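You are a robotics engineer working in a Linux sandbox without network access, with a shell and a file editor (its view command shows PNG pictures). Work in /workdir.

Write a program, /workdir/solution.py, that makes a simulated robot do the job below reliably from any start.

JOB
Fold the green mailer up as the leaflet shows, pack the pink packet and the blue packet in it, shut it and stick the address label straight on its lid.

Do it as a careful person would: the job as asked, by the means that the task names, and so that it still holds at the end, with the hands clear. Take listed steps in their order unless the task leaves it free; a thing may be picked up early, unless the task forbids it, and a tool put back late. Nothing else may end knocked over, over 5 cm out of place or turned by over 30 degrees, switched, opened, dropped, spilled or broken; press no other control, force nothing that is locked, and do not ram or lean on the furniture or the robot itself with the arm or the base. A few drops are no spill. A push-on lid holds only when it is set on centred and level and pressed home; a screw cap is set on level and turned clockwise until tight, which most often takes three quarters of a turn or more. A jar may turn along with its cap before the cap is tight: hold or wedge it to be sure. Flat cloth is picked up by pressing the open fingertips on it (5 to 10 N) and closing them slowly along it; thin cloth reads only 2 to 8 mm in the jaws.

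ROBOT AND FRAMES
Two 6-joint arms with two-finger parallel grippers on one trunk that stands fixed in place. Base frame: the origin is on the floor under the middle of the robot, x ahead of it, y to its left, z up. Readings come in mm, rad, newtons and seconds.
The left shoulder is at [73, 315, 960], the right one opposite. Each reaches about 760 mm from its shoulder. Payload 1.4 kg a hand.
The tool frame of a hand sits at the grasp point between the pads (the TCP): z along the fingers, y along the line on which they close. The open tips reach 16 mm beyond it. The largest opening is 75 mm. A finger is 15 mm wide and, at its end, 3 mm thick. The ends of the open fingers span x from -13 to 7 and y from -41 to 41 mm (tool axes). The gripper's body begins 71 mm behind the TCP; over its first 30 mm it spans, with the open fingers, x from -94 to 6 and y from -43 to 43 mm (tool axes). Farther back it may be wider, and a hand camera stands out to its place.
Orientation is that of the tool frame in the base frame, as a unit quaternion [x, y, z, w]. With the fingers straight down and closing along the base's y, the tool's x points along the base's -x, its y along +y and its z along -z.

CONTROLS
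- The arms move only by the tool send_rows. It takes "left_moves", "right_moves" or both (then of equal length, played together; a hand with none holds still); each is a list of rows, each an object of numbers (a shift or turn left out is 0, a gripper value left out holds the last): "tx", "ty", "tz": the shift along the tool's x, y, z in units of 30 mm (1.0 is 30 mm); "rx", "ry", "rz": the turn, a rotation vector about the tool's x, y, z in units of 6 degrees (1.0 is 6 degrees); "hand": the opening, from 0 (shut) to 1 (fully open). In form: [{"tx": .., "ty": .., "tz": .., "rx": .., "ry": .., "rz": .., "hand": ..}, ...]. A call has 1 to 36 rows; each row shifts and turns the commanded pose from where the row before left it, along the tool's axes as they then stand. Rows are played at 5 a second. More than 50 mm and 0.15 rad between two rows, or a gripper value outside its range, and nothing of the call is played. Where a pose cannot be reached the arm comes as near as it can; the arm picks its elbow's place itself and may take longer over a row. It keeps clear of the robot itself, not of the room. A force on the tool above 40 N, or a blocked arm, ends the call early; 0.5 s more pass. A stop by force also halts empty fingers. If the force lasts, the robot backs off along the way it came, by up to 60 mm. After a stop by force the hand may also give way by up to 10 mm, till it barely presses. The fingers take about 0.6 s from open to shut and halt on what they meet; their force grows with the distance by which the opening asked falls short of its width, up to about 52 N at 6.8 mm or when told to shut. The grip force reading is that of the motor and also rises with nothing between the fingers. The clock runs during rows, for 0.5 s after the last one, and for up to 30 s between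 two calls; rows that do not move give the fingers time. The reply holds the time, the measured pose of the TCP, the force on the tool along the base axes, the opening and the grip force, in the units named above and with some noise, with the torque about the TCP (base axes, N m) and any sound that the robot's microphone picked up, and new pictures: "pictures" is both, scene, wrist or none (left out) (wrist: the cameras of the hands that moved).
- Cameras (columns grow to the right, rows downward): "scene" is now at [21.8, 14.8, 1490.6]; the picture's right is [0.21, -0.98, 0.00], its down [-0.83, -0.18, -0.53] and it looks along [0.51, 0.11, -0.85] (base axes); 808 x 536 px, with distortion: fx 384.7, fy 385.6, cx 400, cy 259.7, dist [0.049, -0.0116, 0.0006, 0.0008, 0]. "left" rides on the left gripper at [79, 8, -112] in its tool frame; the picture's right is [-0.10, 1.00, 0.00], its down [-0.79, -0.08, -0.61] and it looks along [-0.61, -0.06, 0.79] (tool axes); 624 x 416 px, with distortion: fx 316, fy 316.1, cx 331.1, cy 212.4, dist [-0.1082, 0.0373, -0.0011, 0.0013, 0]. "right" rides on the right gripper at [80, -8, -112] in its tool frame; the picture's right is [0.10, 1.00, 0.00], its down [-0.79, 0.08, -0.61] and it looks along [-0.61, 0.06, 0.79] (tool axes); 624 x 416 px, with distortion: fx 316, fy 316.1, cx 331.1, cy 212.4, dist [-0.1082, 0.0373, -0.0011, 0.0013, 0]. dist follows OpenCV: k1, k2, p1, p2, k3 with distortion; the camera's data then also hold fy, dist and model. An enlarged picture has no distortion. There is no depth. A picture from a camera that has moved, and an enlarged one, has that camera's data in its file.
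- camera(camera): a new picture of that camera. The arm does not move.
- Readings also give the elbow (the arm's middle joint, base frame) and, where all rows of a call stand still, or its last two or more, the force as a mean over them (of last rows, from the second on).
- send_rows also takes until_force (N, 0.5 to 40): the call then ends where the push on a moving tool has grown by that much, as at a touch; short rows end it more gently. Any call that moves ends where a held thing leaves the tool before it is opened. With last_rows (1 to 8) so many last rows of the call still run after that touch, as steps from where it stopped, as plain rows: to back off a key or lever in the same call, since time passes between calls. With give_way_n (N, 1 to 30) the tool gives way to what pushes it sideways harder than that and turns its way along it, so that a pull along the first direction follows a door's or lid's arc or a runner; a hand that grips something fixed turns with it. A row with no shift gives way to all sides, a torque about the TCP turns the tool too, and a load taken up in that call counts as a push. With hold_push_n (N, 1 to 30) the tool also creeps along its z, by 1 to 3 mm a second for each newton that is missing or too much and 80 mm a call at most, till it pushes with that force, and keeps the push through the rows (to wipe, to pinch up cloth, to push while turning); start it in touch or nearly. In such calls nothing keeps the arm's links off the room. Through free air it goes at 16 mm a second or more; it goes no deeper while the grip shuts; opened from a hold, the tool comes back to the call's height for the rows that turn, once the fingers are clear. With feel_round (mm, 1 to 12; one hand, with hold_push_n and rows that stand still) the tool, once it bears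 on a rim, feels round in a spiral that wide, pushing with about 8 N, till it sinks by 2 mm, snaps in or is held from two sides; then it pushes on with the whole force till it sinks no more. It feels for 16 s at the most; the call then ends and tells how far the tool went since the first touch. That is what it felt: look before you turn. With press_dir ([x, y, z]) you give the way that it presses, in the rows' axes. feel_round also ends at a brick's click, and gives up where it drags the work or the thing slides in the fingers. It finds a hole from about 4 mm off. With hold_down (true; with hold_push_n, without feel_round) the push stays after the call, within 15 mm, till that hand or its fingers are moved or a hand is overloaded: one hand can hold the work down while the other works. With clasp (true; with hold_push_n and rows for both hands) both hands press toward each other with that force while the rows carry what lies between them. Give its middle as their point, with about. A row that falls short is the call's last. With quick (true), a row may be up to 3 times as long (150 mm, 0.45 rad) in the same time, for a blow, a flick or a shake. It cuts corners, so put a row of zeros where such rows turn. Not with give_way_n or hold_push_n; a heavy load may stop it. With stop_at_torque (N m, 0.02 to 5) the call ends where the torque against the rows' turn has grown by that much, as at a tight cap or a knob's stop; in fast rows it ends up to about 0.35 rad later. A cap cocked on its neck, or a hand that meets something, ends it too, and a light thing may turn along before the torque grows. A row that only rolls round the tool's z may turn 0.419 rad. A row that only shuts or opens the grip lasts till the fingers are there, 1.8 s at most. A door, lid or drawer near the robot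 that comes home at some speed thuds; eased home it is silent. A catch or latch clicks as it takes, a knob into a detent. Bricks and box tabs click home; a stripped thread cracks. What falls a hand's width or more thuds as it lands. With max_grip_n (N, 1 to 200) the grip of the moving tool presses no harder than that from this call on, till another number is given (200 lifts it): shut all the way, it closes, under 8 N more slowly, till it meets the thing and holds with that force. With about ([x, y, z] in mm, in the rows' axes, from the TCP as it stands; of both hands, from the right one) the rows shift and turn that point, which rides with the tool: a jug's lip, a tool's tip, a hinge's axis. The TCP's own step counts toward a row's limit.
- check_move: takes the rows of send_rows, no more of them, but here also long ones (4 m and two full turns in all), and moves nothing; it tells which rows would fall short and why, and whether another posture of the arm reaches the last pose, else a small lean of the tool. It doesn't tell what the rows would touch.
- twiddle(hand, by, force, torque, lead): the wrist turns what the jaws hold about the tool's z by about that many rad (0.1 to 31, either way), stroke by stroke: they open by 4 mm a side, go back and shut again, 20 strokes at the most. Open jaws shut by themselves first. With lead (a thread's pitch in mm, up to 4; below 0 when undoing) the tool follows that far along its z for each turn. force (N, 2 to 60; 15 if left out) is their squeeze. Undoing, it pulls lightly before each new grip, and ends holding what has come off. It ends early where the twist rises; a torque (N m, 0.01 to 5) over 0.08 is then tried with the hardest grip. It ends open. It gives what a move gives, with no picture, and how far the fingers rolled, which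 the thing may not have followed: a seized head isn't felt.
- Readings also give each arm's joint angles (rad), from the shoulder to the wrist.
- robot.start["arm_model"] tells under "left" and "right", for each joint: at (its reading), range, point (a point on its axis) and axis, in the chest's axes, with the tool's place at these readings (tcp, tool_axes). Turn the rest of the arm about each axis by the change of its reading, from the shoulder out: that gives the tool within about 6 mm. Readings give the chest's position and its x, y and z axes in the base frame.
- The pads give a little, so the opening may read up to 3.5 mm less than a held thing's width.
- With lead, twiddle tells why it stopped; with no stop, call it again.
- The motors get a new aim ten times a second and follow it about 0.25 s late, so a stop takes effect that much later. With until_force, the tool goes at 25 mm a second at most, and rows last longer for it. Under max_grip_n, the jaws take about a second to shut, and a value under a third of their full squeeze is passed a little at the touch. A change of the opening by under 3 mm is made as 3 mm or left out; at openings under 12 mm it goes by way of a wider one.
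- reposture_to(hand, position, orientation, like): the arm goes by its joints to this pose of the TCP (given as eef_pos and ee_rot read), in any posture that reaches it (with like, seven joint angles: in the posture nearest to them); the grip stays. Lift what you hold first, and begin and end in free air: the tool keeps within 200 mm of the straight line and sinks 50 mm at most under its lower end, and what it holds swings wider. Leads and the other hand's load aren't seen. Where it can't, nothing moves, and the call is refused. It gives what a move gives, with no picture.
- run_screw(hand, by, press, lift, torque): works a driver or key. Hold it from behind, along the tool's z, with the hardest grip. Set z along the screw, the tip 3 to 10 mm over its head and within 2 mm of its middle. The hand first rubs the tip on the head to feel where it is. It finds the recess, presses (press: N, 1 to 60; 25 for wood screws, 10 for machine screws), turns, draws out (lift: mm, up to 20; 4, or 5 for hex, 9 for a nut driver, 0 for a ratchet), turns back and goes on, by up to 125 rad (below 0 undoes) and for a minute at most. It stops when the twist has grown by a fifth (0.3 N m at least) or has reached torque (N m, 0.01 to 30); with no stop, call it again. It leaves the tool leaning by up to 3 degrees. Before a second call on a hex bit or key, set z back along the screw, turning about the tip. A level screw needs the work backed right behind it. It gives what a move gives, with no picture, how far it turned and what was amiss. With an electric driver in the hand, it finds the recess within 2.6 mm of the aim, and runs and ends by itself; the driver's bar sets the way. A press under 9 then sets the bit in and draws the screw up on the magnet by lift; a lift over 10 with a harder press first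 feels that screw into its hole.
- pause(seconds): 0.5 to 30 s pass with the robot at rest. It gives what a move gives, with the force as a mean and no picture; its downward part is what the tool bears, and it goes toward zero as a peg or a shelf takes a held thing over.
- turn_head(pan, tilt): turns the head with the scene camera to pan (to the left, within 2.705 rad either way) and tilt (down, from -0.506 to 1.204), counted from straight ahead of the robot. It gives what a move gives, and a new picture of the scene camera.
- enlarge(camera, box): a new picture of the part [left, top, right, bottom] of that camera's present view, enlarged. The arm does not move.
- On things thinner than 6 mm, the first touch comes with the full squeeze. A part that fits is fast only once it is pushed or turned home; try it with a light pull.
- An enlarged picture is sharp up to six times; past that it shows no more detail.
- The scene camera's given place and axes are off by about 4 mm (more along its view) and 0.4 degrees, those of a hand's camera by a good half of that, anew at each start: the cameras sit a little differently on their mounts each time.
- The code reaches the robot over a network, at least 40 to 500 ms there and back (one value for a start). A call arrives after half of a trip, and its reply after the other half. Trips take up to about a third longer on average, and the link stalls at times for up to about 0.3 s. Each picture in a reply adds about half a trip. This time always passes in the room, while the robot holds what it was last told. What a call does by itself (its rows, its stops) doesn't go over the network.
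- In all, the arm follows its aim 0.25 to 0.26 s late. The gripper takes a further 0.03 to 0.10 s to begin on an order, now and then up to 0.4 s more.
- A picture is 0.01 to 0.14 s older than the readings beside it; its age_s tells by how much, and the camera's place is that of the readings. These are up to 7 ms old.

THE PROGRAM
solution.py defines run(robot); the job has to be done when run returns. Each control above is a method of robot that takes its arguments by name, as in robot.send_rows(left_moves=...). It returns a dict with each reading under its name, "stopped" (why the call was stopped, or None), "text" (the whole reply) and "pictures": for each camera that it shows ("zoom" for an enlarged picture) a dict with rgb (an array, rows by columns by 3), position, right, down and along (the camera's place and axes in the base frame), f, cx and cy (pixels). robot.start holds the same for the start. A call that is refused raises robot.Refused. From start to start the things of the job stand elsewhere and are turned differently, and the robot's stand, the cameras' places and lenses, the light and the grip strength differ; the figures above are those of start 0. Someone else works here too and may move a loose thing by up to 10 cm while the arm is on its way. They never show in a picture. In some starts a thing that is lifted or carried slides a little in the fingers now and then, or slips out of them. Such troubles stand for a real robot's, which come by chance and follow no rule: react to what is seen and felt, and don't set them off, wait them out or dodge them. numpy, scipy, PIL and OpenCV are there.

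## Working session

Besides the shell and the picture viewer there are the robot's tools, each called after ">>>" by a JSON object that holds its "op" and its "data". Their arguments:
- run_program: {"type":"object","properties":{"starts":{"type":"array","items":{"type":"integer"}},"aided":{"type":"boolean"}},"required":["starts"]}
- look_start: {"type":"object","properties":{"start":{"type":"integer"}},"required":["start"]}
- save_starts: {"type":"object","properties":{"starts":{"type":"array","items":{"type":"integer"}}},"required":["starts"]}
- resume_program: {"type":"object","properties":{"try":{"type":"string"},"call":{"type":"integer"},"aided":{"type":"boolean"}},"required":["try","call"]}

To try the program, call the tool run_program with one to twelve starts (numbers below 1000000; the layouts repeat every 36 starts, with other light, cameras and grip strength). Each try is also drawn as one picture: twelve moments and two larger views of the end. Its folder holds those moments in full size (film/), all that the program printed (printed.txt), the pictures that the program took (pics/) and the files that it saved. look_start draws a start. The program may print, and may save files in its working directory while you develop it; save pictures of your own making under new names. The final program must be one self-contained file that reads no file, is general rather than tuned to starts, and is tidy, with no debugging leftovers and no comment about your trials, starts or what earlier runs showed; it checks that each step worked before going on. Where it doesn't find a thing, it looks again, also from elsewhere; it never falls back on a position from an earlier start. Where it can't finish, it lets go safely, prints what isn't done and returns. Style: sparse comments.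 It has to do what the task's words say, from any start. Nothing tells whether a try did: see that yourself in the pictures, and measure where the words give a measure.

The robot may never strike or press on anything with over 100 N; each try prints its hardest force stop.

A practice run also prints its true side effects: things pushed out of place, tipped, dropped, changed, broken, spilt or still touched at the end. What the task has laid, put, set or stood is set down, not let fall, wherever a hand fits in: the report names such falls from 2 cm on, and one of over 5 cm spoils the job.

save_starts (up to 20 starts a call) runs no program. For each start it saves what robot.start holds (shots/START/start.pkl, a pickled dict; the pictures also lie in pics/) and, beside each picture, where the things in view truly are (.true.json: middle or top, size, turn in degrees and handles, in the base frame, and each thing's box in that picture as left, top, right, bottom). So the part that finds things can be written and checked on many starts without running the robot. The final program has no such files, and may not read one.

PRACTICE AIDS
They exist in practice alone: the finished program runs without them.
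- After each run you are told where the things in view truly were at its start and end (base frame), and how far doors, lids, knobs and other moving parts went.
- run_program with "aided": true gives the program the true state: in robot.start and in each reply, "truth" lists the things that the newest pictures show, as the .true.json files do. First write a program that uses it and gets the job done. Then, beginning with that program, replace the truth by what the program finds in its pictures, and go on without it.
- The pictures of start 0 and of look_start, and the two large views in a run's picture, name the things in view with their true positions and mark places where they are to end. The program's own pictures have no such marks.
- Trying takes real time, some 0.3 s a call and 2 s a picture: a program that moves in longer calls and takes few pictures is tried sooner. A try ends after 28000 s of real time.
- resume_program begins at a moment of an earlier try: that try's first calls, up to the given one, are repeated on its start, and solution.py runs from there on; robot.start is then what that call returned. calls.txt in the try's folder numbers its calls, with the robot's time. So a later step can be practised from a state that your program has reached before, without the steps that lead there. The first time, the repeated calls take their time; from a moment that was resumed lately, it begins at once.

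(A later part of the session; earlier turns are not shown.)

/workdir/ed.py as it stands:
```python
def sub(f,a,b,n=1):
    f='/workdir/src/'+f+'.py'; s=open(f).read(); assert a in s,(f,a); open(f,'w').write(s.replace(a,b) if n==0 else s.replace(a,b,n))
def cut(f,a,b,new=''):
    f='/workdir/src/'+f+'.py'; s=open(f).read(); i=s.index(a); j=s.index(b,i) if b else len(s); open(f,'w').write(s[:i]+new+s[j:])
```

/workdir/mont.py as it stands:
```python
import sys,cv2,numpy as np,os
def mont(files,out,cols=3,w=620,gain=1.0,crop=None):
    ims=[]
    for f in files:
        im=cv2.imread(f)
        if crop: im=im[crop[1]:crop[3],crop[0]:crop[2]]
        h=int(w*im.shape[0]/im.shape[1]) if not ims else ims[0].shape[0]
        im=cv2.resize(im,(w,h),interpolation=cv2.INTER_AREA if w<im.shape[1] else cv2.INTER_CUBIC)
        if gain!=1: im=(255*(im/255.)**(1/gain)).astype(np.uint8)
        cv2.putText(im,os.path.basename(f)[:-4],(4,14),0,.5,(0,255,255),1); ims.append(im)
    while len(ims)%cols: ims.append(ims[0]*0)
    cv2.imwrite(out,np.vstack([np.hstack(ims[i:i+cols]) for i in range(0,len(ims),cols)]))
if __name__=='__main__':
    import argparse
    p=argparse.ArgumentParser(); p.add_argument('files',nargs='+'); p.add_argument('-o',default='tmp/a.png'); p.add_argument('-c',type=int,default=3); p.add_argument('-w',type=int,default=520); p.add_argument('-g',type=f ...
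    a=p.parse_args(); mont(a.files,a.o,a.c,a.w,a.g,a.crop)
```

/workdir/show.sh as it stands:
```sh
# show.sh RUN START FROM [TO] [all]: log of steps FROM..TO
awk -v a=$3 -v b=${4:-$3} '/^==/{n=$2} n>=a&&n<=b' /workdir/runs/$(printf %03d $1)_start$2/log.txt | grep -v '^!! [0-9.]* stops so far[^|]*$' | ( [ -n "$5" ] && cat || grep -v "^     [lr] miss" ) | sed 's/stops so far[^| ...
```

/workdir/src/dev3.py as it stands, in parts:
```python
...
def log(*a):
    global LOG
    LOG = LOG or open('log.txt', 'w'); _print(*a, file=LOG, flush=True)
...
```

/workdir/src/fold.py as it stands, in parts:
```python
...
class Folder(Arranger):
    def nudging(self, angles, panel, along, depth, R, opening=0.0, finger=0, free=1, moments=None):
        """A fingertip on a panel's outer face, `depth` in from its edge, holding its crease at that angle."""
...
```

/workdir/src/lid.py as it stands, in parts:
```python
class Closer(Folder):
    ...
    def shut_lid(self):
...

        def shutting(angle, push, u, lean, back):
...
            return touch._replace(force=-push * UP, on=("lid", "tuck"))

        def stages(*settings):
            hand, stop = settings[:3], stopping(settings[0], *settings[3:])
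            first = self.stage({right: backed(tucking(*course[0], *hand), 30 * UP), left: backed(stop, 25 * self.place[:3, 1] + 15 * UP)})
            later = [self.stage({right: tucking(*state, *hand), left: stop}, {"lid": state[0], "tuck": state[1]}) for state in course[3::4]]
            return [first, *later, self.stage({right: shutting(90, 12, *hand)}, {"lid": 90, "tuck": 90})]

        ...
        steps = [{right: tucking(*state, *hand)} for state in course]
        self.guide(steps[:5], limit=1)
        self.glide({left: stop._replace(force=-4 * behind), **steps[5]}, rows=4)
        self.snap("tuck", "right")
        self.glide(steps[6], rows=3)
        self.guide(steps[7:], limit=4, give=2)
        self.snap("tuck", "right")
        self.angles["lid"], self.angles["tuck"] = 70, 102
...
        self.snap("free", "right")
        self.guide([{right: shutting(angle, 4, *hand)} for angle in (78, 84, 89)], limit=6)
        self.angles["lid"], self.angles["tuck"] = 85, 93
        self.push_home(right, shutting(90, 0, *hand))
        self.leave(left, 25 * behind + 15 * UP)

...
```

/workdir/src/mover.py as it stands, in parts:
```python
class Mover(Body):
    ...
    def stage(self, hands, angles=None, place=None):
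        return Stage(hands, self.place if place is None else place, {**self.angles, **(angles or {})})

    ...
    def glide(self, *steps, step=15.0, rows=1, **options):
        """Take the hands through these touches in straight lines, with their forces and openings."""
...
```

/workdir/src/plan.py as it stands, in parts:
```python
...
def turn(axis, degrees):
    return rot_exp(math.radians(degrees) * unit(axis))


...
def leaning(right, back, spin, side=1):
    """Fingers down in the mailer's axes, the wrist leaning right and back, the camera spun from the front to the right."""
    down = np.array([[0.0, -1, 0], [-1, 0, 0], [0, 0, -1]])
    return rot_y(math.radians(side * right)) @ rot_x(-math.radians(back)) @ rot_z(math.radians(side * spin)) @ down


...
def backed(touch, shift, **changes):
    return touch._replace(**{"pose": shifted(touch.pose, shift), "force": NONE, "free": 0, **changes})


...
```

View /workdir/tmp/a.png

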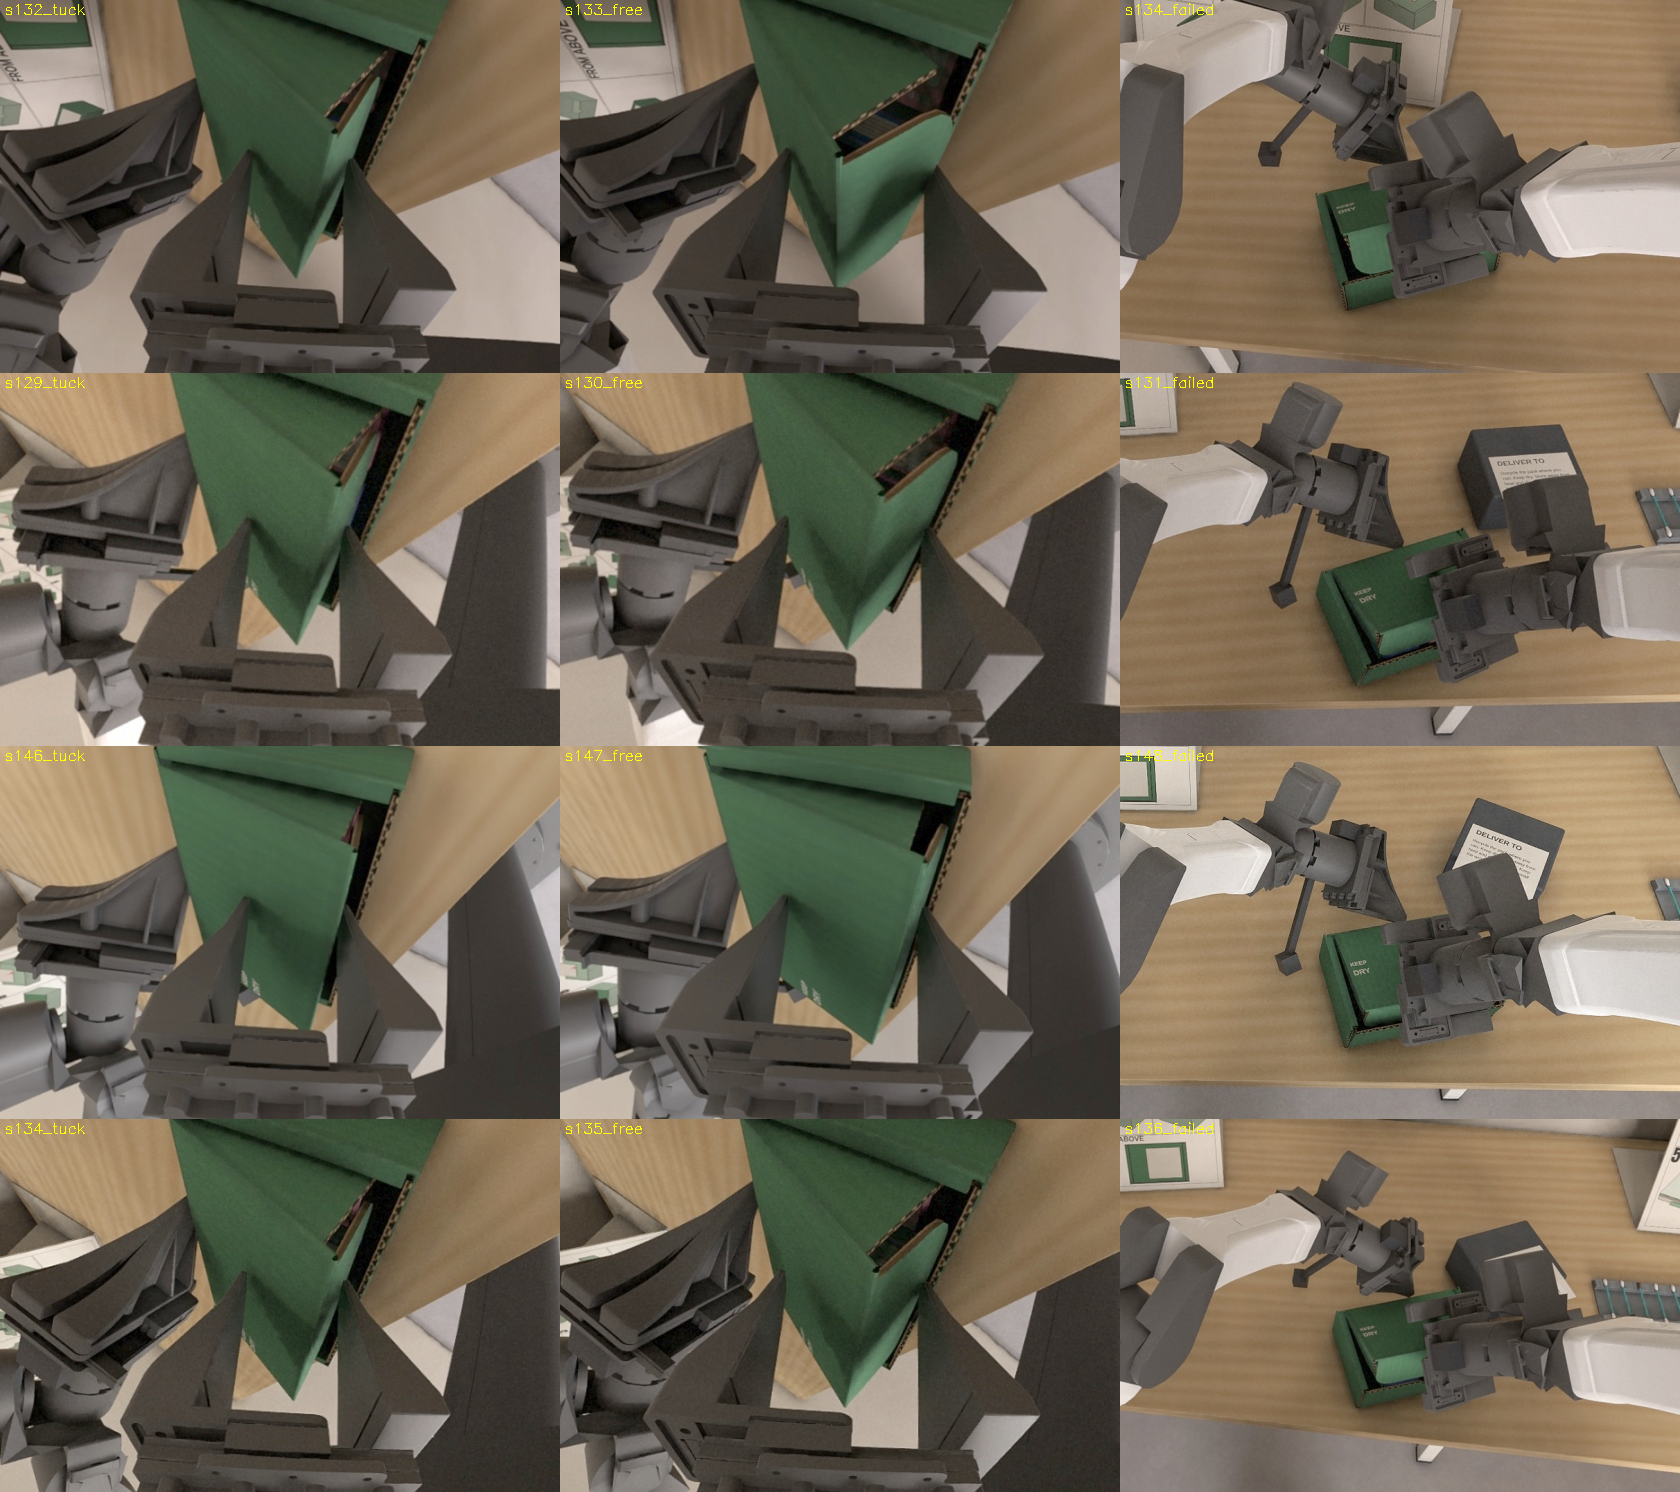

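```bash
cd /workdir && python3 - <<'E'
exec(open('/workdir/ed.py').read())
sub('lid','''        def shutting(angle, push, u, lean, back):
            touch = self.nudging({"lid": angle}, "lid", u, 62 + 0.7 * back, turn([-1, 0, 0], back) @ leaning(lean, 0, 90), 72, -1, 2)
''','''        def shutting(angle, push, u, lean, _):
            back, opening = np.interp(angle, [76, 80], [-9, -3]), np.interp(angle, [76, 80], [50, 72])
            touch = self.nudging({"lid": angle}, "lid", u, 45, turn([-1, 0, 0], back) @ leaning(lean, 0, 90), opening, -1, 2)
''')
sub('lid','''            return [first, *later, self.stage({right: shutting(90, 12, *hand)}, {"lid": 90, "tuck": 90})]''','''            return [first, *later, self.stage({right: shutting(90, 12, *hand), left: stop}, {"lid": 90, "tuck": 90})]''')
sub('lid','''        self.glide({left: backed(stop, 6 * behind), right: shutting(72, 4, *hand)}, rows=5)
''','''        self.glide(*[{left: backed(stop, 6 * behind), right: shutting(angle, 5, *hand)} for angle in (76, 80)], rows=5)
''')
sub('lid','for angle in (78, 84, 89)], limit=6)','for angle in (84, 89)], limit=6)')
E
cat src/survey.py
```

```text
AREA = (140, -720), (860, 720)
PACKETS = ("pink", "blue")
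SPRUNG = {"lid": 55, "tuck": 55}
# How far off an arm's joints, its base and its camera may be, then the head camera (mm and rad).
ARM_ERRORS = np.repeat([0.02, 0.07, 8, 0.02, 2, 0.005], 3)
HEAD_ERRORS = np.repeat([5, 0.007], 3)
Sighting = namedtuple("Sighting", "arm q way assumed place pivot weight")


def merit(fit):
    return fit.agreed - 2 * fit.missed - 3 * fit.stray


def sound(fit):
    return fit.agreed - 2 * fit.missed > 40


class Surveyor(Mover):
    """Finds the things on the table, and the errors of the arms and cameras."""

    def __init__(self, robot):
        super().__init__(robot)
        self.sight, self.sightings, self.contacts, self.errors = np.eye(4), [], [], np.zeros(45)
        self.wide = View(robot.turn_head(pan=0, tilt=1.0)["pictures"]["scene"], self.sight)
        self.wood = wood_colour(self.wide)
        self.table = find_table(self.wide, self.wood)
        self.furnish()

    def view(self, low, high, top=80):
        """An enlarged picture of that part of the table, without the robot."""
        corners = self.wide.project(block(*zip(low[:2], high[:2]), (TABLE, TABLE + top)))
        size = np.array(self.wide.rgb.shape[1::-1])
        box = np.r_[np.clip(corners.min(0), 0, size - 60), np.clip(corners.max(0), 60, size)]
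        view = View(self.robot.enlarge(camera="scene", box=box.astype(int).tolist())["pictures"]["zoom"], self.sight)
        view.hide(self.robot_solids())
        return view

    def view_round(self, points, margin=50):
        return self.view(points.min(0) - margin, points.max(0) + margin, points[:, 2].max() - TABLE)

    def hand_view(self, arm):
        self.hold(arm, pictures="wrist")
        view = View(self.reply["pictures"][arm.name], arm.pose @ arm.mount @ inverse(arm.read))
        view.hide(self.robot_solids())
        return view

    def robot_solids(self):
        solids, cube = [block((-100, 153), (-450, 450), (855, 890))], block(*[(-34, 34)] * 3)
        for arm in self.arms:
            joints = limbs(arm, arm.q)[1]
            solids += [apply(arm.pose, solid) for solid in hand_shape(4 * round(arm.opening / 4)).solids]
            solids += [np.r_[cube + p, cube + q] for p, q in zip(joints, joints[1:])]
        return solids

    def search(self, guess, seek):
        """Where a thing may be, with the picture that shows it: as guessed, then as seen from the head and from the hands."""
        if guess is not None:
            yield guess, []
        self.rest()
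        view = self.view(*AREA)
        yield seek(view), []
        for arm in self.arms:
            for y in (250, 90):
                self.travel(arm, Touch(posed(attitude(-25 * arm.side, 4), [290, y * arm.side, 945]), WIDEST))
                view = self.hand_view(arm)
                yield seek(view), [view]
            self.rest(arm)

    def find(self, name):
        """The pose of a packet, or of the label on its feeder."""
        clues, height = (packet_clues(name), 9) if name in PACKETS else (label_clues(self.wood), 75)
        halves = [self.table @ frame(None, [-350, y, height]) for y in (-300, -880)]

        def seek(view):
            return max((match(view, clues, half, range(0, 360, 12), 292, 4) for half in halves), key=lambda found: found[1])[0]

        for guess, views in self.search(self.loose.get(name), seek):
            for view in [self.view_round(guess[None, :3, 3], 100), *views]:
                pose, score = match(view, clues, guess, range(0, 360, 6), 60, 2)
                self.noted("find", name, view, pose, score)
                if score > 0.65 and gap(pose, guess)[0] < 45:
                    self.loose[name] = match(view, clues[:1], pose, np.arange(-8, 8, 0.5), 6, 0.75)[0]
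                    if name == "label":
                        self.loose["feeder"] = self.loose[name]
                    self.furnish()
                    return self.loose[name]
        raise Failed(f"the {name}{' packet' * (name in PACKETS)} is not to be seen")

    def card(self, place=None):
        return apply(self.place if place is None else place, card_points(tuple(self.angles.items())))

    def card_view(self, place):
        view = self.view_round(self.card(place))
        view.hide([apply(T, SOLIDS[name]) for name, T in self.loose.items()])
        self.seen = view
        return view

    def look(self, *creases):
        """Find the mailer's place and angles; the named creases may stand anyhow."""
        middle = frame(None, [430, -40, TABLE])
        known = self.place if self.place[2, 3] else None
        for guess, _ in self.search(known, lambda view: locate(view, middle, self.angles, self.headings(), 320)):
            view = self.card_view(guess)
            starts = guess, locate(view, guess, self.angles, range(-24, 25, 4), 60)
            fit = max((fit_card(view, place, self.angles) for place in starts), key=merit)
            for crease in creases:
                doubts = [{crease: angle} for angle in (1, 12, 30, 55, 80, 105)] if fit.angles[crease] != 90 else [SPRUNG] * (crease == "lid")
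                other = max([fit, *(fit_card(view, fit.place, {**fit.angles, **doubt}) for doubt in doubts)], key=merit)
                if merit(other) > merit(fit) + 15:
                    fit = other
            self.noted("look", view, fit)
            if sound(fit):
                self.place, self.angles = fit.place, fit.angles
                if self.angles["lid"] > 90:
                    self.angles["lid"] = 89
                return
        raise Failed("the mailer is not to be seen")

    def glance(self):
        """Check the mailer's place while the hands are at it."""
        fit = fit_card(self.card_view(self.place), self.place, self.angles)
        self.noted("glance", self.seen, fit)
        if fit.missed > fit.agreed or gap(fit.place, self.place)[0] > 25:
            raise Failed("the mailer was moved")
        if sound(fit):
            self.place = fit.place

    def headings(self):
        """A shut box looks the same from both ends."""
        return heading(self.place) + np.arange(-60, 61, 6) if self.angles["lid"] > 45 else range(0, 360, 6)

    def take_stock(self):
        self.rest()
        view = self.view(*AREA)
        self.table = find_table(view, self.wood)
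        self.furnish()
        self.rest()
        self.look()
        for name in (*PACKETS, "label"):
            self.find(name)
        known = card_solids(self.place, self.angles) + [apply(T, SOLIDS[name]) for name, T in self.loose.items()]
        self.others = list(find_others(view, self.wood, self.table, known))
        self.furnish()

    def viewpoints(self, arm, count):
        """Widely differing poses from which the hand's camera sees much of the blank."""
        found = []
        eye, along = np.array([79, 8 * arm.side, -112]), unit([-0.5, -0.06 * arm.side, 0.87])
        for _ in range(4000):
            R = attitude(*RANDOM.uniform([-150, -35, -75], [150, 60, 75]))
            ray = R @ along
            target = apply(self.place, [0, 55, 0]) + [*RANDOM.uniform(-60, 60, 2), 0]
            touch = Touch(posed(R, target - ray * RANDOM.uniform(230, 330), eye))
            if ray[2] < -0.5 and touch.pose[2, 3] > TABLE + 85 and arm.at_ease(arm.solve(touch.pose), 0.15):
                spare = margins(self.stage({arm: touch, self.hand(arm.side): self.resting(self.hand(arm.side))}), self.room)
                if all(m > (15 if "joints" in name else 35) for name, m in spare.items() if name.startswith((arm.name, "hands"))):
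                    found.append((arm.solve(touch.pose), touch))
            if len(found) > 12 * count:
                break
        chosen = found[:1]
        while len(chosen) < min(count, len(found)):
            chosen.append(max(found, key=lambda f: min(np.linalg.norm(f[0] - q) for q, _ in chosen)))
        while chosen:
            yield chosen.pop(np.argmin([np.abs(q - arm.aim).max() for q, _ in chosen]))[1]

    def sighting(self, view, arm=None):
        pivot = (arm.pose if arm else self.place)[:3, 3]
        view.hide([apply(T, SOLIDS[name]) for name, T in self.loose.items()])
        fit = fit_card(view, locate(view, self.place, self.angles, (-8, -4, 0, 4, 8), 80), self.angles, pivot)
        self.noted("sighting", view, fit)
        if fit.agreed < 70 + 3 * fit.missed:
            return []
        spread = np.linalg.inv(fit.information) + np.diag(np.repeat([0.6, 0.002] if arm else [0.3, 0.0005], 3) ** 2)
        return [Sighting(arm, arm and arm.q, arm and arm.way[0], arm.pose @ arm.mount if arm else self.sight,
                         fit.place, pivot, np.linalg.inv(np.linalg.cholesky(spread)))]

    def calibrate(self):
        """Look at the flat blank with every camera, and find the errors that make all the sightings agree."""
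        self.take_stock()
        sightings, before = self.sighting(self.view_round(self.card())), self.place
        for arm in self.arms:
            seen = []
            for count in (9, 4, 4):
                for touch in self.viewpoints(arm, count) if len(seen) < 8 else ():
                    self.travel(arm, touch, 35)
                    seen += self.sighting(self.hand_view(arm), arm)
            self.rest(arm)
            if len(seen) < 6 or not sightings:
                raise Failed("the cameras do not see enough of the blank")
            sightings += seen
        self.look()
        if gap(before, self.place)[0] > 4:
            raise Failed("the blank was moved")
        self.sightings = sightings
        self.adjust()
        self.take_stock()

    def adjust(self):
        def misfit(x):
            errors, (dx, dy, yaw) = x[:42] * np.r_[ARM_ERRORS, ARM_ERRORS, HEAD_ERRORS], x[42:]
            for arm, e in zip(self.arms, (errors[:18], errors[18:36])):
                arm.offset, arm.base, arm.mount = e[:6], nudge(e[6:12], arm.shoulder), nudge(e[12:], [79, 0, -112])
            self.sight, out = nudge(errors[36:], self.wide.eye), [x]
            first = self.sightings[0].place
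            place = frame(turn(UP, heading(first) + 5 * yaw), [*first[:2, 3] + [50 * dx, 50 * dy], TABLE])
            for s in self.sightings:
                camera = s.arm.true_pose(s.q, s.way) @ s.arm.mount if s.arm else self.sight
                off = s.assumed @ inverse(camera) @ place @ inverse(s.place)
                out.append(s.weight @ np.r_[apply(off, s.pivot) - s.pivot, rot_log(off[:3, :3])])
            out += [np.full(6, 0.6 * (apply(arm.true_pose(q), TIP)[2] - TABLE - CARD)) for arm, q in self.contacts]
            return np.concatenate(out)

        for _ in range(3):
            start, slopes, weights = misfit(self.errors), approx_fprime(self.errors, misfit, 1e-4), 1
            for _ in range(10):
                step = np.linalg.solve(slopes.T * weights @ slopes, -slopes.T * weights @ start)
                left = ((start + slopes @ step)[len(step):].reshape(-1, 6) ** 2).mean(1)
                weights = np.r_[np.ones(len(step)), np.repeat(1 / (1 + left / 6), 6)]
            self.errors = self.errors + step
        self.noted("adjusted", misfit(self.errors))
        if np.median(np.abs(misfit(self.errors))) > 2:
            self.sightings = []
            raise Failed("the cameras do not agree")
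```

```bash
cd /workdir && W=230 sh show.sh 90 26 13 13; W=200 sh show.sh 90 26 17 17; W=170 sh show.sh 90 33 2 5 all
```

```text
== 13 lock the left side | call 433 t 852.3 real 1968 cpu 57
  elsewhere roll a side wall -0.0 8.0 [23. 96.  5.]
  plan move the box [1, 3, 3, 0, 0, 0] {}
  glance s088 186 15 [407, 40, 740] -81 true [412, 40, 741] -81 Lbe=82 Lfe=84 Lo=32 lid=-32
  look s089 359 10 [419, 98, 740] -85 true [424, 99, 741] -85 Lbe=82 Lfe=84 Lo=32
  plan roll a side wall [19, -25, 19, 35, 1, 90] {}
  glance s090 281 14 [418, 99, 740] -85 true [424, 99, 741] -85 Lbe=82 Lfe=84(89) Lo=32 lid=-32
  route left 41 [0, 2, 1]
!! 898.6 the left forearm leant on something, up to 18 N | stopped in row 10 (left hand): the arm was blocked
FAILED the left arm was stopped on its way
* s091 failed [424, 100, 741] -85 Lbe=82 Lfe=84 Lo=32 lid=-32 open [0.0, 0.0]
!! 901.0 the left forearm leant on something, up to 14 N
!! 903.9 the left forearm leant on something, up to 11 N
!! 905.2 the left forearm leant on something, up to 21 N | stopped in row 4 (left hand): the arm was blocked
  look s092 359 8 [419, 99, 740] -85 true [424, 100, 741] -85 Lbe=82 Lfe=84 Lo=32 lid=-32
== 17 lock the left side | call 504 t 1004.5 real 2244 cpu 82
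  plan roll a side wall [21, -36, -4, 24, -20, 4] {'hands': (6, 6)}
  glance s102 257 14 [419, 102, 740] -85 true [424, 102, 741] -85 Lbe=82 Lfe=84(89) Lo=32 lid=-32
  route left 20 [0, 11, 8, 1]
* s103 up [424, 102, 741] -85 Li=7 Lt=9 open [69.6, 0.0]
* s104 over [424, 102, 741] -85 Li=12 Lt=73 open [69.7, 0.0]
* s105 rolled [424, 102, 741] -85 Li=49 Lt=99 open [38.6, 0.0]
* s106 squeezed [424, 102, 741] -85 Li=106 Lt=75 open [8.6, 0.0]
!! 1057.9 heard: click, click
  seat 18 [-8. -1. -3.] [-1. -1. 19.]
* s107 clicked [424, 102, 741] -85 Li=99 Lt=81 open [9.4, 0.0]
  look s108 292 29 [420, 103, 740] -85 true [425, 103, 741] -85 
== 2 lift the front wall | call 118 t 272.5 real 454 cpu 12
  plan lift the front wall [1, 46, 3] {}
  glance s044 210 11 [382, 62, 740] -92 true [372, 64, 741] -92 
* s045 nudged [374, 64, 742] -92  open [0.0, 71.9]
* s046 shut [374, 64, 741] -92  open [0.0, 70.4]
* s047 tipped [374, 64, 742] -92 front=9 open [0.0, 57.2]
  look s048 340 0 [385, 62, 740] -92 true [375, 64, 742] -92 
== 3 lift the front wall | call 135 t 308.5 real 524 cpu 13
  plan lift the front wall [1, 45, 3] {}
  glance s049 211 10 [385, 62, 740] -92 true [375, 64, 742] -92 front=9
* s050 nudged [375, 64, 742] -92 front=9 open [0.0, 72.6]
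* s051 shut [374, 64, 742] -92 front=9 open [0.0, 68.2]
* s052 tipped [374, 64, 741] -92 front=41 open [0.0, 58.6]
!! 336.6 stopped in row 1 (right hand): the force on the tool passed its limit at 40 N (the readings are from after the stop)
  look s053 339 0 [390, 63, 740] -91 true [380, 65, 742] -91 
== 4 raise the front wall | call 152 t 344.2 real 590 cpu 13
  plan raise the front wall [40, 20, 42, -25, 41, 7, 106] {}
  glance s054 287 2 [390, 63, 740] -91 true [380, 65, 741] -91 front=16
     r miss [4.8 3.  9.6] F [ 0.9  0.  -0. ] extra [0.8] read [2.  0.6 1.7]
     r miss [ 6.2  4.7 10.5] F [ 0.9  0.  -0. ] extra [1.9] read [-0.4 -5.1 -3.9]
     r miss [ 3.4  6.3 14.1] F [ 0.9  0.  -0. ] extra [2.4] read [ 0.1 -2.7 -1.7]
     r miss [-3.4 12.5 17.5] F [ 2.8  0.1 -0. ] extra [2.] read [ 4.  -1.6  1.3]
     r miss [-12.1  12.9  19. ] F [ 3.6  0.1 -0. ] extra [0.4] read [ 3.2 -0.9  0.7]
     r miss [-10.5  12.   19.6] F [ 3.6  0.1 -0. ] extra [-0.9] read [ 2.6  0.3 -0.1]
     r miss [-7.1 11.3 18.3] F [ 3.6  0.1 -0. ] extra [-1.9] read [ 3.6 -1.2  1. ]
     r miss [ 3.9  9.7 19.7] F [ 3.6  0.1 -0. ] extra [-1.4] read [ 2.9 -0.   3. ]
     r miss [ 4.5 11.2 18.2] F [ 3.6  0.1 -0. ] extra [-0.8] read [3.2 1.  3.1]
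     r miss [ 1.  10.9 17.5] F [ 3.6  0.1 -0. ] extra [-0.7] read [3.2 1.7 3. ]
     r miss [-2.5 12.9 10. ] F [ 4.6  0.3 -0. ] extra [-1.] read [2.6 2.3 1.7]
     r miss [-5.  10.3 11.5] F [ 4.6  0.3 -0. ] extra [-1.8] read [ 5.7 -1.4 -2.2]
     r miss [-4.5 10.8 11. ] F [ 4.6  0.3 -0. ] extra [-2.5] read [ 4.6 -1.3 -0.7]
     r miss [-4.5 11.  10.7] F [ 4.6  0.3 -0. ] extra [-3.2] read [ 4.5 -1.5 -1.8]
     r miss [-0.2 13.6 12.2] F [ 4.6  0.3 -0. ] extra [-3.3] read [ 5.6 -0.6 -1.5]
     r miss [ 3.4 17.8 12.4] F [ 4.6  0.4 -0. ] extra [-2.5] read [ 7.3 -0.8 -1.4]
     r miss [ 2.8 19.3 14.9] F [ 4.6  0.4 -0. ] extra [-1.8] read [ 8.6 -0.3 -1.5]
     r miss [ 4.1 18.2 15.7] F [ 9.   0.9 -0. ] extra [-0.8] read [20.3  0.6 -6.2]
     r miss [ 3.6 17.8 15.1] F [ 9.   0.9 -0. ] extra [0.2] read [20.9  1.  -8. ]
     r miss [ 6.5 18.6 15.2] F [ 9.6  1.  -0. ] extra [1.8] read [ 27.3   0.6 -12.6]
     r miss [ 6.3 17.8 15.8] F [ 9.6  1.  -0. ] extra [3.4] read [27.4  0.  -9.3]
     r miss [ 6.3 18.  15.6] F [ 9.6  1.  -0. ] extra [4.9] read [ 29.5   1.2 -10.4]
     r miss [ 5.8 21.8 14.9] F [ 9.6  1.  -0. ] extra [5.] read [ 34.9   2.7 -12.5]
     r miss [ 5.8 21.8 14.9] F [ 9.6  1.  -0. ] extra [5.] read [ 36.3   3.5 -12. ]
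     r miss [ 5.8 21.8 14.9] F [ 9.6  1.  -0. ] extra [5.] read [ 35.6   2.4 -12.4]
     r miss [ 5.8 21.8 14.9] F [ 9.6  1.  -0. ] extra [5.] read [ 35.5   2.7 -12.1]
     r miss [ 5.8 21.8 14.9] F [ 9.6  1.  -0. ] extra [5.] read [ 35.7   2.2 -12.3]
     r miss [ 6.  21.4 15.2] F [ 9.6  1.  -0. ] extra [5.] read [ 35.5   2.6 -11.9]
* s055 front [386, 63, 741] -88 front=119 open [0.0, 34.0]
!! 415.6 stopped in row 4 (right hand): the held thing left the tool
  look s056 384 5 [413, 62, 740] -88 true [402, 64, 741] -88 Lfe=0(-9)
== 5 raise the back wall | call 198 t 430.8 real 811 cpu 15
  elsewhere raise the back wall -48.0 6.0 [ 7. 44. 12.]
  plan move the box [1, 4, 29, -4, -1, 4] {}
  glance s057 268 9 [413, 62, 740] -88 true [402, 64, 741] -88 Lfe=0(-10) Rfe=0(-9) front=70(128)
FAILED the right hand did not get hold of the card
* s058 failed [402, 64, 742] -88 front=70 open [0.0, 0.0]
  look s059 383 6 [413, 62, 740] -88 true [402, 64, 742] -88 Lfe=0(-9)
```

```bash
cd /workdir && W=170 sh show.sh 90 33 0 1 | grep -v "find s" | cut -c1-200; python3 mont.py runs/090_start33/s04[57]*.jpg runs/090_start33/s05[2457]*.jpg -c 3 -w 560
```

```text
== 0 find the things | call 1 t 0.0 real 3 cpu 1
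  look s000 343 1 [407, 99, 740] -124 true [397, 99, 742] -124 
     sight s004 342 0 13.2 0.5
     sight s005 84 2 17.9 4.6
     sight s006 105 1 25.7 4.2
     sight s007 30 48 84.0 13.6
     sight s008 137 1 20.6 5.6
     sight s009 108 2 25.1 6.8
     sight s010 122 2 20.7 7.2
     sight s011 177 0 25.8 5.2
     sight s012 72 77 57.8 15.8
     sight s013 83 2 22.5 6.1
     sight s014 181 2 17.1 4.3
     sight s015 154 0 17.3 7.6
     sight s016 188 0 21.9 5.9
     sight s017 124 3 17.9 5.4
     sight s018 157 1 12.3 2.6
     sight s019 161 0 13.9 1.8
     sight s020 189 2 13.6 2.7
     sight s021 121 3 14.7 2.1
     sight s022 117 0 14.3 3.3
     sight s023 114 3 15.6 3.5
     sight s024 116 0 14.2 2.9
     sight s025 145 1 15.3 2.5
     sight s026 175 0 13.6 2.7
  look s027 342 2 [407, 99, 740] -124 true [397, 99, 742] -124 
  adjusted max 2.8 rms [0.4 0.5 1.1 1.3 1.  0.8 3.1 1.2 2.7 1.2 1.3 0.9 0.5 1.  0.7 0.9 0.9 0.5 0.4 0.4 0.7]
  look s028 342 0 [408, 97, 740] -124 true [397, 99, 742] -124 
  look s032 342 0 [408, 97, 740] -124 true [397, 99, 742] -124 
== 1 lay the blank out | call 68 t 158.7 real 250 cpu 8
  course [(28, [[435, 64, -89]])]
  plan carry the pink packet [-1, 0, 0, 15, 0] {}
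  hover s034 pink [356, 314, 749] 10 1.56 true [346, 318, 749] 11
* s035 set [397, 99, 742] -124  open [49.6, 0.0]
  set [ 2.  1. -0.]
  plan slide the blank [7, 1, 22, -5, -2, 0, 0, 0] {}
  glance s037 187 0 [408, 96, 740] -124 true [397, 99, 742] -124 
  look s038 341 0 [399, 66, 740] -100 true [388, 68, 742] -100 
  course [(50, [[427, 68, -86]])]
  plan slide the blank [6, 0, 0, 0, 0, -9, -2, 1] {}
  glance s039 198 0 [399, 66, 740] -100 true [388, 68, 742] -100 
  look s040 341 0 [382, 62, 740] -92 true [372, 64, 742] -92 
  course [(33, [[435, 68, -87]])]
  glance s041 233 6 [382, 62, 740] -92 true [372, 64, 741] -92 
  glance s042 241 0 [382, 62, 740] -92 true [372, 64, 741] -92 
  adjusted max 2.8 rms [0.4 0.3 1.2 1.3 0.9 0.9 3.2 1.2 2.7 1.3 1.3 0.9 0.4 0.9 0.7 1.1 1.1 0.5 0.4 0.3 0.7 0.8 0.9]
  look s043 341 0 [382, 62, 740] -92 true [372, 64, 741] -92 
```

View /workdir/tmp/a.png

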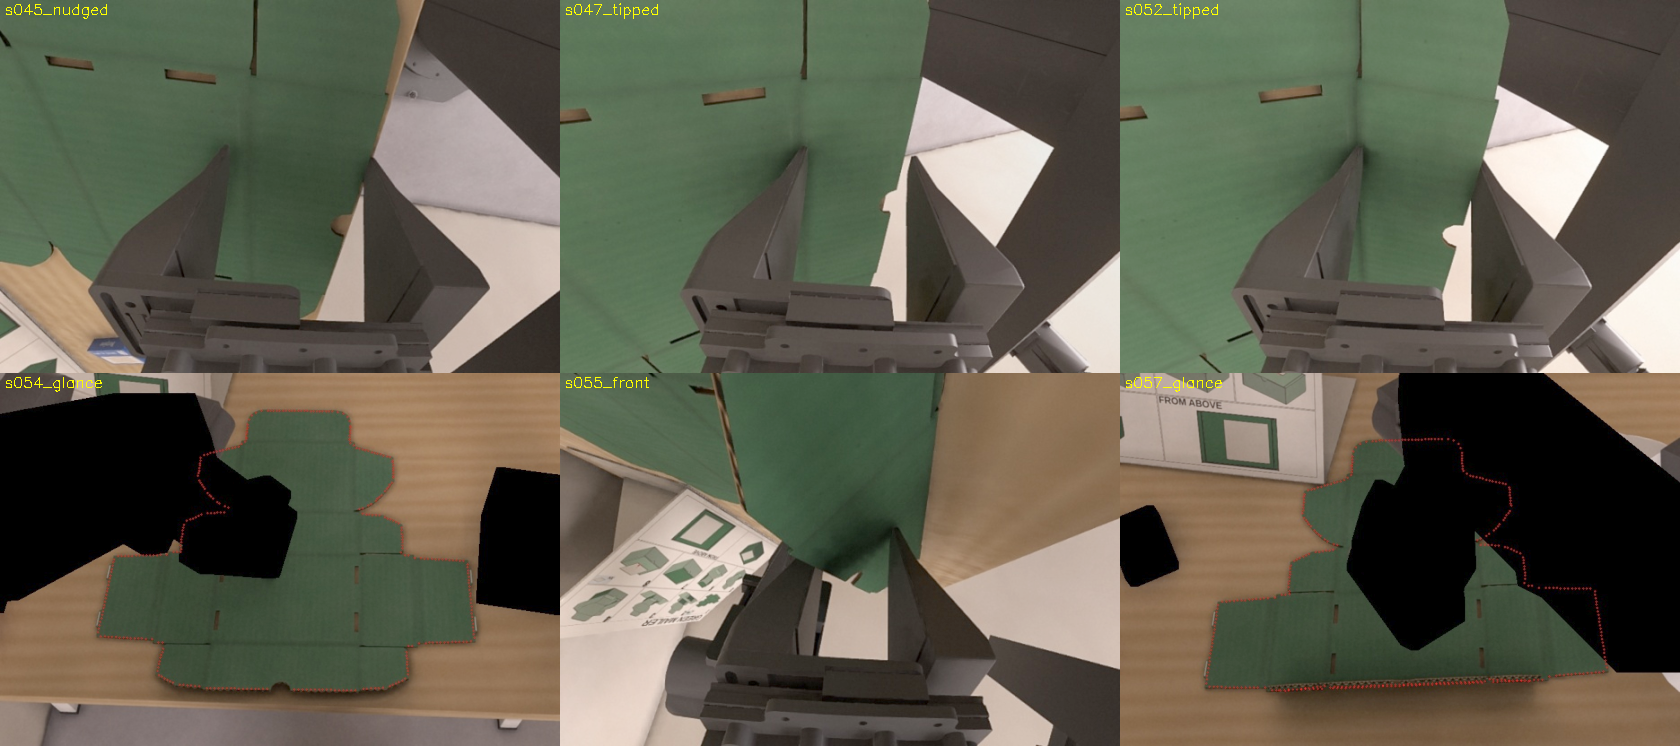

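```bash
cd /workdir && cat > tmp/step.sh <<'E'
# step.sh RUN START "name": the log of all steps with that name
awk -v p="$3" '/^==/{on=index($0,p)} on' /workdir/runs/$(printf %03d $1)_start$2/log.txt
E
for r in 83 90; do for d in runs/0${r}_start*; do s=${d#*start}; echo "$s $(sh tmp/step.sh $r $s 'raise the front' | awk '/plan raise/{sub(/.*wall /,""); printf "%s ",$0} /miss/{sub(/.*miss /,""); sub(/ F.*/,""); m[++n]=$0} /s[0-9]* front/{match($0,/front=[0-9]*/); f=substr($0,RSTART,RLENGTH)} END{printf "%s %s %s %s n=%d %s",m[1],m[3],m[6],m[n],n,f}' | tr -s ' ')"; done; done; cat src/sight.py | sed -n 1,175p
```

```text
12 [50, 9, 37, -25, 41, 9, 101] {'right trunk': (3, 0)} [ 1.9 -1.2 -0.1] [ 2.8 -3.4 1.7] [-10. -8.7 4. ] [-0.5 1. 6.1] n=17 front=158
13 [50, 7, 37, -25, 42, 18, 41] {} [ 1.7 -2.3 2.1] [ 1.8 -4.1 2.5] [-6.7 -6.6 2.7] [ 1.1 -3.1 9.3] n=17 front=156
14 [42, 11, 37, -30, 40, 13, 106] {} [ 1.9 -1.3 0.7] [ 7.1 -2.8 2.8] [-5.7 -5.9 3.5] [ 1.3 -4. 1.4] n=17 front=155
15 [43, 9, 36, -27, 36, 24, 117] {} [ 1.3 -1.5 -0.2] [ 3.2 -1.5 -0.2] [-6.8 -4.6 0.9] [ 1.1 -2.8 1.8] n=16 front=155
16 [48, 13, 38, -26, 16, 14, -9] {} [ 1.7 -1.7 1.5] [ 3.1 -3.6 1.2] [-6.5 -6.4 3. ] [ 1.1 -3.4 4.1] n=16 front=156
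17 [42, 14, 39, -25, 40, 14, 106] {} [ 0.8 -0.8 2. ] [ 4.1 -1.6 3.1] [-9.7 -1.3 5.1] [-0.5 1.6 7.5] n=19 front=159
18 [45, 0, 20, -25, 39, 17, 51] {'right fingers': (5, 0)} [ 0.9 -1.5 1.4] [ 2.6 -4.3 1.5] [-7. -7.6 2.1] [-1.7 -6.5 3.2] n=19 front=159
19 [50, 10, 36, -25, 41, 11, 103] {} [-0.3 -0.7 0.7] [ 3.6 -2.7 1.4] [-6.7 -5.9 2.2] [-0.5 -5.9 3.8] n=16 front=157
20 [43, 12, 37, -27, 40, 13, 107] {} [-0.1 -2.7 2.9] [ 3. -4.6 3.6] [-9.4 -8. 4.6] [-0.9 -3.9 4.7] n=18 front=158
21 [43, 7, 39, -25, 40, 13, 106] {} [ 2.4 -2.3 -0.8] [ 4.1 -3.9 -0.2] [-5.5 -5.8 0.4] [ 1.2 -0.7 5.9] n=21 front=156
22 [48, 14, 42, -26, 40, -2, 115] {} [ 2.3 -0.9 -0.8] [ 6.1 -1.7 0.2] [-8.7 -5.8 1. ] [ 0.4 -4.3 2.3] n=17 front=155
23 [43, 11, 35, -29, 41, 11, 111] {} [ 3. -1.6 -0.4] [ 6.4 -2.8 0.6] [-10. -3.2 1.9] [1.5 4.9 3. ] n=19 front=154
24 [37, 5, 40, -25, 40, 15, 107] {'right trunk': (5, 0)} [ 0.5 -2.1 2.9] [ 1.4 -4.3 3.8] [-13.5 -9.7 7.2] [ 0.2 -3.9 5.9] n=18 front=156
25 [36, 12, 24, -27, 37, 5, 49] {} [-0.8 -0.5 3.1] [ 4.4 -2.1 2.8] [-2. -3.9 3.9] [ 0.3 -2.3 5.7] n=18 front=157
26 [49, 13, 26, -29, 29, 16, 69] {} [ 1.5 -0.7 0.6] [ 3.5 -1.8 2.2] [-9.3 -6.4 3. ] [ 0.3 -2.7 5. ] n=17 front=156
27 [50, 8, 36, -25, 41, 10, 101] {} [-0.6 -1.8 1.8] [ 2.6 -4.4 0.7] [-6.6 -7.1 2. ] [ 0.2 -1.6 6.1] n=16 front=157
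28 [48, 17, 29, -25, 30, -2, 44] {} [-0.2 -1.1 1.5] [ 2.1 -2.8 1.8] [-3.3 -6.7 1.7] [ 0.1 -3.7 3.3] n=18 front=159
29 [41, 15, 40, -26, 24, -11, 13] {} [ 1.9 -2.2 1. ] [ 1.1 -5.9 1.6] [-4.5 -7.9 2. ] [-0.5 -5.5 2.6] n=17 front=158
30 [44, 5, 25, -25, 41, 16, 48] {} [ 1.9 -1. 0.6] [ 3.3 -2.1 0.7] [-8.6 -3.2 2. ] [-0.8 -2. 3.2] n=16 front=158
31 [50, 11, 8, -26, 38, 15, 35] {} [ 1.6 -1.3 -0.6] [ 4.9 -4.4 -1.8] [-0.6 -8.3 -2.3] [ 1.3 -4.4 -1.4] n=21 front=156
32 [32, 1, 9, -25, 43, 19, 43] {'right fingers': (4, 0)} [ 0.8 -0.3 1. ] [ 1.7 -2.1 0.5] [-7.8 -5.1 0.6] [ 0.8 -2.7 3.1] n=17 front=156
33 [40, 20, 42, -25, 41, 7, 106] {} [4.8 3. 9.6] [ 3.4 6.3 14.1] [-10.5 12. 19.6] [ 6. 21.4 15.2] n=28 front=119
34 [49, 14, 25, -25, 37, 8, 57] {} [ 1.3 -0.5 3.7] [ 6.5 -2.9 5.8] [-8.2 -3.5 7. ] [ 0.5 -2.6 8. ] n=18 front=158
35 [50, 11, 25, -26, 40, 3, 0] {} [ 1.7 -1.4 -0.9] [ 4.1 -3.2 -0.3] [-8.2 -4.7 1.2] [-1.3 -3.8 1.8] n=22 front=159
def tint(rgb, colour):
    """Above zero where a pixel has the colour."""
    r, g, b = np.moveaxis(rgb, -1, 0)
    excess, least = {"green": (g - np.maximum(r, b), 0.11), "blue": (b - np.maximum(r, g), 0.16),
                     "pink": (np.minimum((r + b) / 2 - g, r - b), 0.13)}[colour]
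    return excess / ((r + g + b) / 3 + 15) - least


class Chart:
    """A level grid of points, to which pictures are mapped."""

    def __init__(self, low, high, pitch, height=TABLE):
        self.low, self.pitch, self.height = np.array(low[:2], float), pitch, height
        x, y = np.meshgrid(*(np.arange(a, b, pitch) for a, b in zip(self.low, high)))
        self.points = np.dstack([x, y, np.full(x.shape, height)])

    def cells(self, points):
        return (np.asarray(points)[..., :2] - self.low) / self.pitch

    def shadow(self, solids, eye):
        """The cells that these convex solids hide from the eye."""
        mask = np.zeros(self.points.shape[:2], np.uint8)
        for points in solids:
            cast = eye + (points - eye) * (self.height - eye[2]) / np.minimum(points[:, 2:] - eye[2], -1)
            cv2.fillConvexPoly(mask, cv2.convexHull((8 * self.cells(cast)).astype(np.int32)), 1, shift=3)
        return mask > 0

    def patches(self, mask, least):
        """The points of each connected patch of at least that area, the largest first."""
        count, index = cv2.connectedComponents(mask.astype(np.uint8), connectivity=4)
        areas = np.bincount(index.ravel()) * self.pitch ** 2
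        return [self.points[index == i, :2].astype(np.float32) for i in np.argsort(-areas) if i and areas[i] > least]


class View:
    """A picture with the pose of its camera."""

    def __init__(self, picture, correction):
        axes = Rotation.from_matrix(np.transpose([picture[axis] for axis in ("right", "down", "along")])).as_matrix()
        self.correction, self.pose = correction, correction @ frame(axes, picture["position"])
        self.eye = self.pose[:3, 3]
        self.focus, self.centre = np.array([picture["f"], picture.get("fy", picture["f"])]), (picture["cx"], picture["cy"])
        self.lens = picture.get("dist", np.zeros(5))
        self.rgb = cv2.GaussianBlur(np.float32(picture["rgb"]), (0, 0), 0.7)

    def project(self, points):
        local = apply(inverse(self.pose), points)
        x, y = np.moveaxis(np.clip(local[..., :2] / np.maximum(local[..., 2:], 1), -1.5, 1.5), -1, 0)
        r, (k1, k2, p1, p2) = x * x + y * y, self.lens[:4]
        scale = 1 + r * (k1 + k2 * r) + 2 * (p1 * y + p2 * x)
        return np.float32(np.stack([x * scale + p2 * r, y * scale + p1 * r], -1) * self.focus + self.centre)

    def sample(self, points):
        """The colours at a grid of points; not a number where they are hidden or out of view."""
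        return cv2.remap(self.rgb, self.project(points), None, cv2.INTER_LINEAR, borderValue=[np.nan] * 3)

    def covered(self, solids):
        mask = np.zeros(self.rgb.shape[:2], np.uint8)
        for points in solids:
            if ((points - self.eye) @ self.pose[:3, 2]).min() > 30:
                cv2.fillConvexPoly(mask, cv2.convexHull(self.project(points).astype(np.int32)), 1)
        return cv2.dilate(mask, np.ones((11, 11))) > 0

    def hide(self, solids):
        self.rgb[self.covered(solids)] = np.nan

    @cached_property
    def green(self):
        return tint(self.rgb, "green") > 0

    def edges(self, points, normals, reach):
        """How far along each normal the green ends, sought within `reach` pixels, and a pixel's size there."""
        pixel = (points - self.eye) @ self.pose[:3, 2] / self.focus[0]
        steps = np.arange(-reach, reach + 1.0)
        green = tint(self.sample(points[:, None] + (normals * pixel[:, None])[:, None] * steps[:, None]), "green")
        inner, outer = green[:, :-1], green[:, 1:]
        found = np.where((inner > 0) & (outer <= 0), steps[:-1] + inner / np.maximum(inner - outer, 1e-6), np.inf)
        return found[np.arange(len(found)), np.abs(found).argmin(1)] * pixel, pixel


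def panel_rim(name):
    """Points round a panel, the way out at each, and whether the edge is a cut one."""
    outline = np.array(PANELS[name][3], np.float32)
    sense = np.sign(cv2.contourArea(outline, True))
    rim = [(*point, *unit([q[1] - p[1], p[0] - q[0]]) * sense)
           for p, q in zip(outline, np.roll(outline, -1, 0)) for point in strung(p, q, 4.5)[1:-1]]
    points, out = np.hsplit(np.array(rim), 2)
    cut = [all(cv2.pointPolygonTest(np.float32(panel[3]), tuple(p), False) < 0 for panel in PANELS.values()) for p in points + out]
    return np.c_[points, np.zeros(len(rim))], np.c_[out, np.zeros(len(rim))], np.array(cut)


RIMS = {name: panel_rim(name) for name in PANELS}
BOUNDS = {name: ConvexHull(panel[3]).equations for name, panel in PANELS.items()}


def hangs_from(name, crease):
    return name is not None and (name == crease or hangs_from(PANELS[name][0], crease))


def card_solids(place, angles):
    return [apply(place @ T, [(u, v, CARD / 2) for u, v in PANELS[name][3]]) for name, T in folded(angles).items()]


def first_hit(eye, points, poses):
    """Where the ray to each point meets the card, as a share of the way to the point."""
    nearest = np.full(len(points), np.inf)
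    for name, T in poses.items():
        start = apply(inverse(T), eye)
        rays = apply(inverse(T), points) - start
        share = (CARD * (start[2] > 0) - start[2]) / rays[:, 2]
        inside = ((start + share[:, None] * rays)[:, :2] @ BOUNDS[name][:, :2].T + BOUNDS[name][:, 2]).max(1) < 0.3
        nearest = np.where(inside & (share > 0), np.minimum(nearest, share), nearest)
    return nearest


def contour(eye, place, angles):
    """Where the eye sees the green of the card end: the points, their normals and their panels' numbers."""
    poses, rows = {name: place @ T for name, T in folded(angles).items()}, []
    for number, (name, T) in enumerate(poses.items()):
        points, out, cut = RIMS[name]
        points, out = apply(T, points + CARD * UP * (apply(inverse(T), eye)[2] > 0)), out @ T[:3, :3].T
        rays = unit(points - eye)
        across = np.cross(rays, np.cross(T[:3, 2], out))
        normals = unit(across)
        facing = (normals * out).sum(1) * (np.linalg.norm(across, axis=1) > 0.5)
        brown = cut & ((rays * out).sum(1) < -0.7)
        rows.append(np.c_[points, normals * np.sign(facing)[:, None], brown, np.full(len(cut), number)][np.abs(facing) > 0.06])
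    rows = np.concatenate(rows)
    behind = first_hit(eye, rows[:, :3] + 3.5 * rows[:, 3:6], poses)
    rows = rows[np.isinf(behind) | ((rows[:, 6] > 0) & (behind > 1.01))]
    return rows[:, :3], rows[:, 3:6], rows[:, 7].astype(int)


def match(view, clues, pose, yaws, reach, pitch):
    """The pose near this one, turned by one of the yaws, in which each clue's solids cover the most of its evidence; and the mean of that."""
    corners = apply(pose, np.concatenate([solid for _, solids in clues for solid in solids]))
    middle, radius = pose[:3, 3], np.linalg.norm(corners - pose[:3, 3], axis=1).max() + np.ptp(corners[:, 2])
    wide, close = (Chart(middle - r, middle + r, pitch, middle[2]) for r in (radius + reach, radius))
    colours = view.sample(wide.points)
    seen = [cv2.GaussianBlur(np.float32(evidence(colours)) * np.isfinite(colours[..., 0]), (0, 0), 1.5) for evidence, _ in clues]
    found = []
    for yaw in yaws:
        turned = tipped(middle, UP, yaw) @ pose
        masks = np.float32([close.shadow([apply(turned, solid) for solid in solids], view.eye) for _, solids in clues])
        _, score, _, cell = cv2.minMaxLoc(sum(cv2.matchTemplate(*pair, cv2.TM_CCORR) for pair in zip(seen, masks)))
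        found.append((score, shifted(turned, [*(pitch * np.array(cell) - reach), 0]), score / masks.sum()))
    return max(found, key=lambda f: f[0])[1:]


def locate(view, place, angles, yaws, reach):
    return match(view, [(lambda rgb: 2 * (tint(rgb, "green") > 0) - 1, card_solids(np.eye(4), angles))], place, yaws, reach, 4)[0]


# `agreed` and `missed` count the visible points of the contour that do and do not lie on an edge in the picture;
# `stray` is the green area (cm2) that the fit leaves unexplained.
Fit = namedtuple("Fit", "place angles information agreed missed stray")


def fit_card(view, place, angles, pivot=None):
    """Fit the place and the angles of the loose creases; with a pivot the card may also leave the table."""
    loose = [name for name, angle in angles.items() if angle % 90]
    hangs = np.array([[hangs_from(name, crease) for crease in loose] for name in PANELS])
    lying = 1e-5 if pivot is None else 1
    prior = np.r_[30, 30, 30 * lying, 0.2 * lying, 0.2 * lying, 0.2, [0.08] * len(loose)] ** -2.0
    middle, angles, total = place[:3, 3] if pivot is None else pivot, dict(angles), np.zeros(len(prior))
    for reach in (30, 24, 18, 13, 9, 7, 7) + (() if pivot is None else (5, 4, 4)):
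        points, normals, panels = contour(view.eye, place, angles)
        offsets, pixel = view.edges(points, normals, reach)
        hinges = [(np.cross(place[:3, :3] @ axis, points - apply(place, point)) * normals).sum(1)
                  for point, axis in (crease_line(name, angles) for name in loose)]
        slopes = np.c_[normals, np.cross(points - middle, normals), np.reshape(hinges, (-1, len(points))).T * hangs[panels]]
        found, step = np.isfinite(offsets), np.zeros(len(prior))
        slopes, wanted = slopes[found] / pixel[found, None], offsets[found] / pixel[found]
        for _ in range(5):
            weighted = slopes.T / (1 + ((wanted - slopes @ step) * 4 / reach) ** 2)
```

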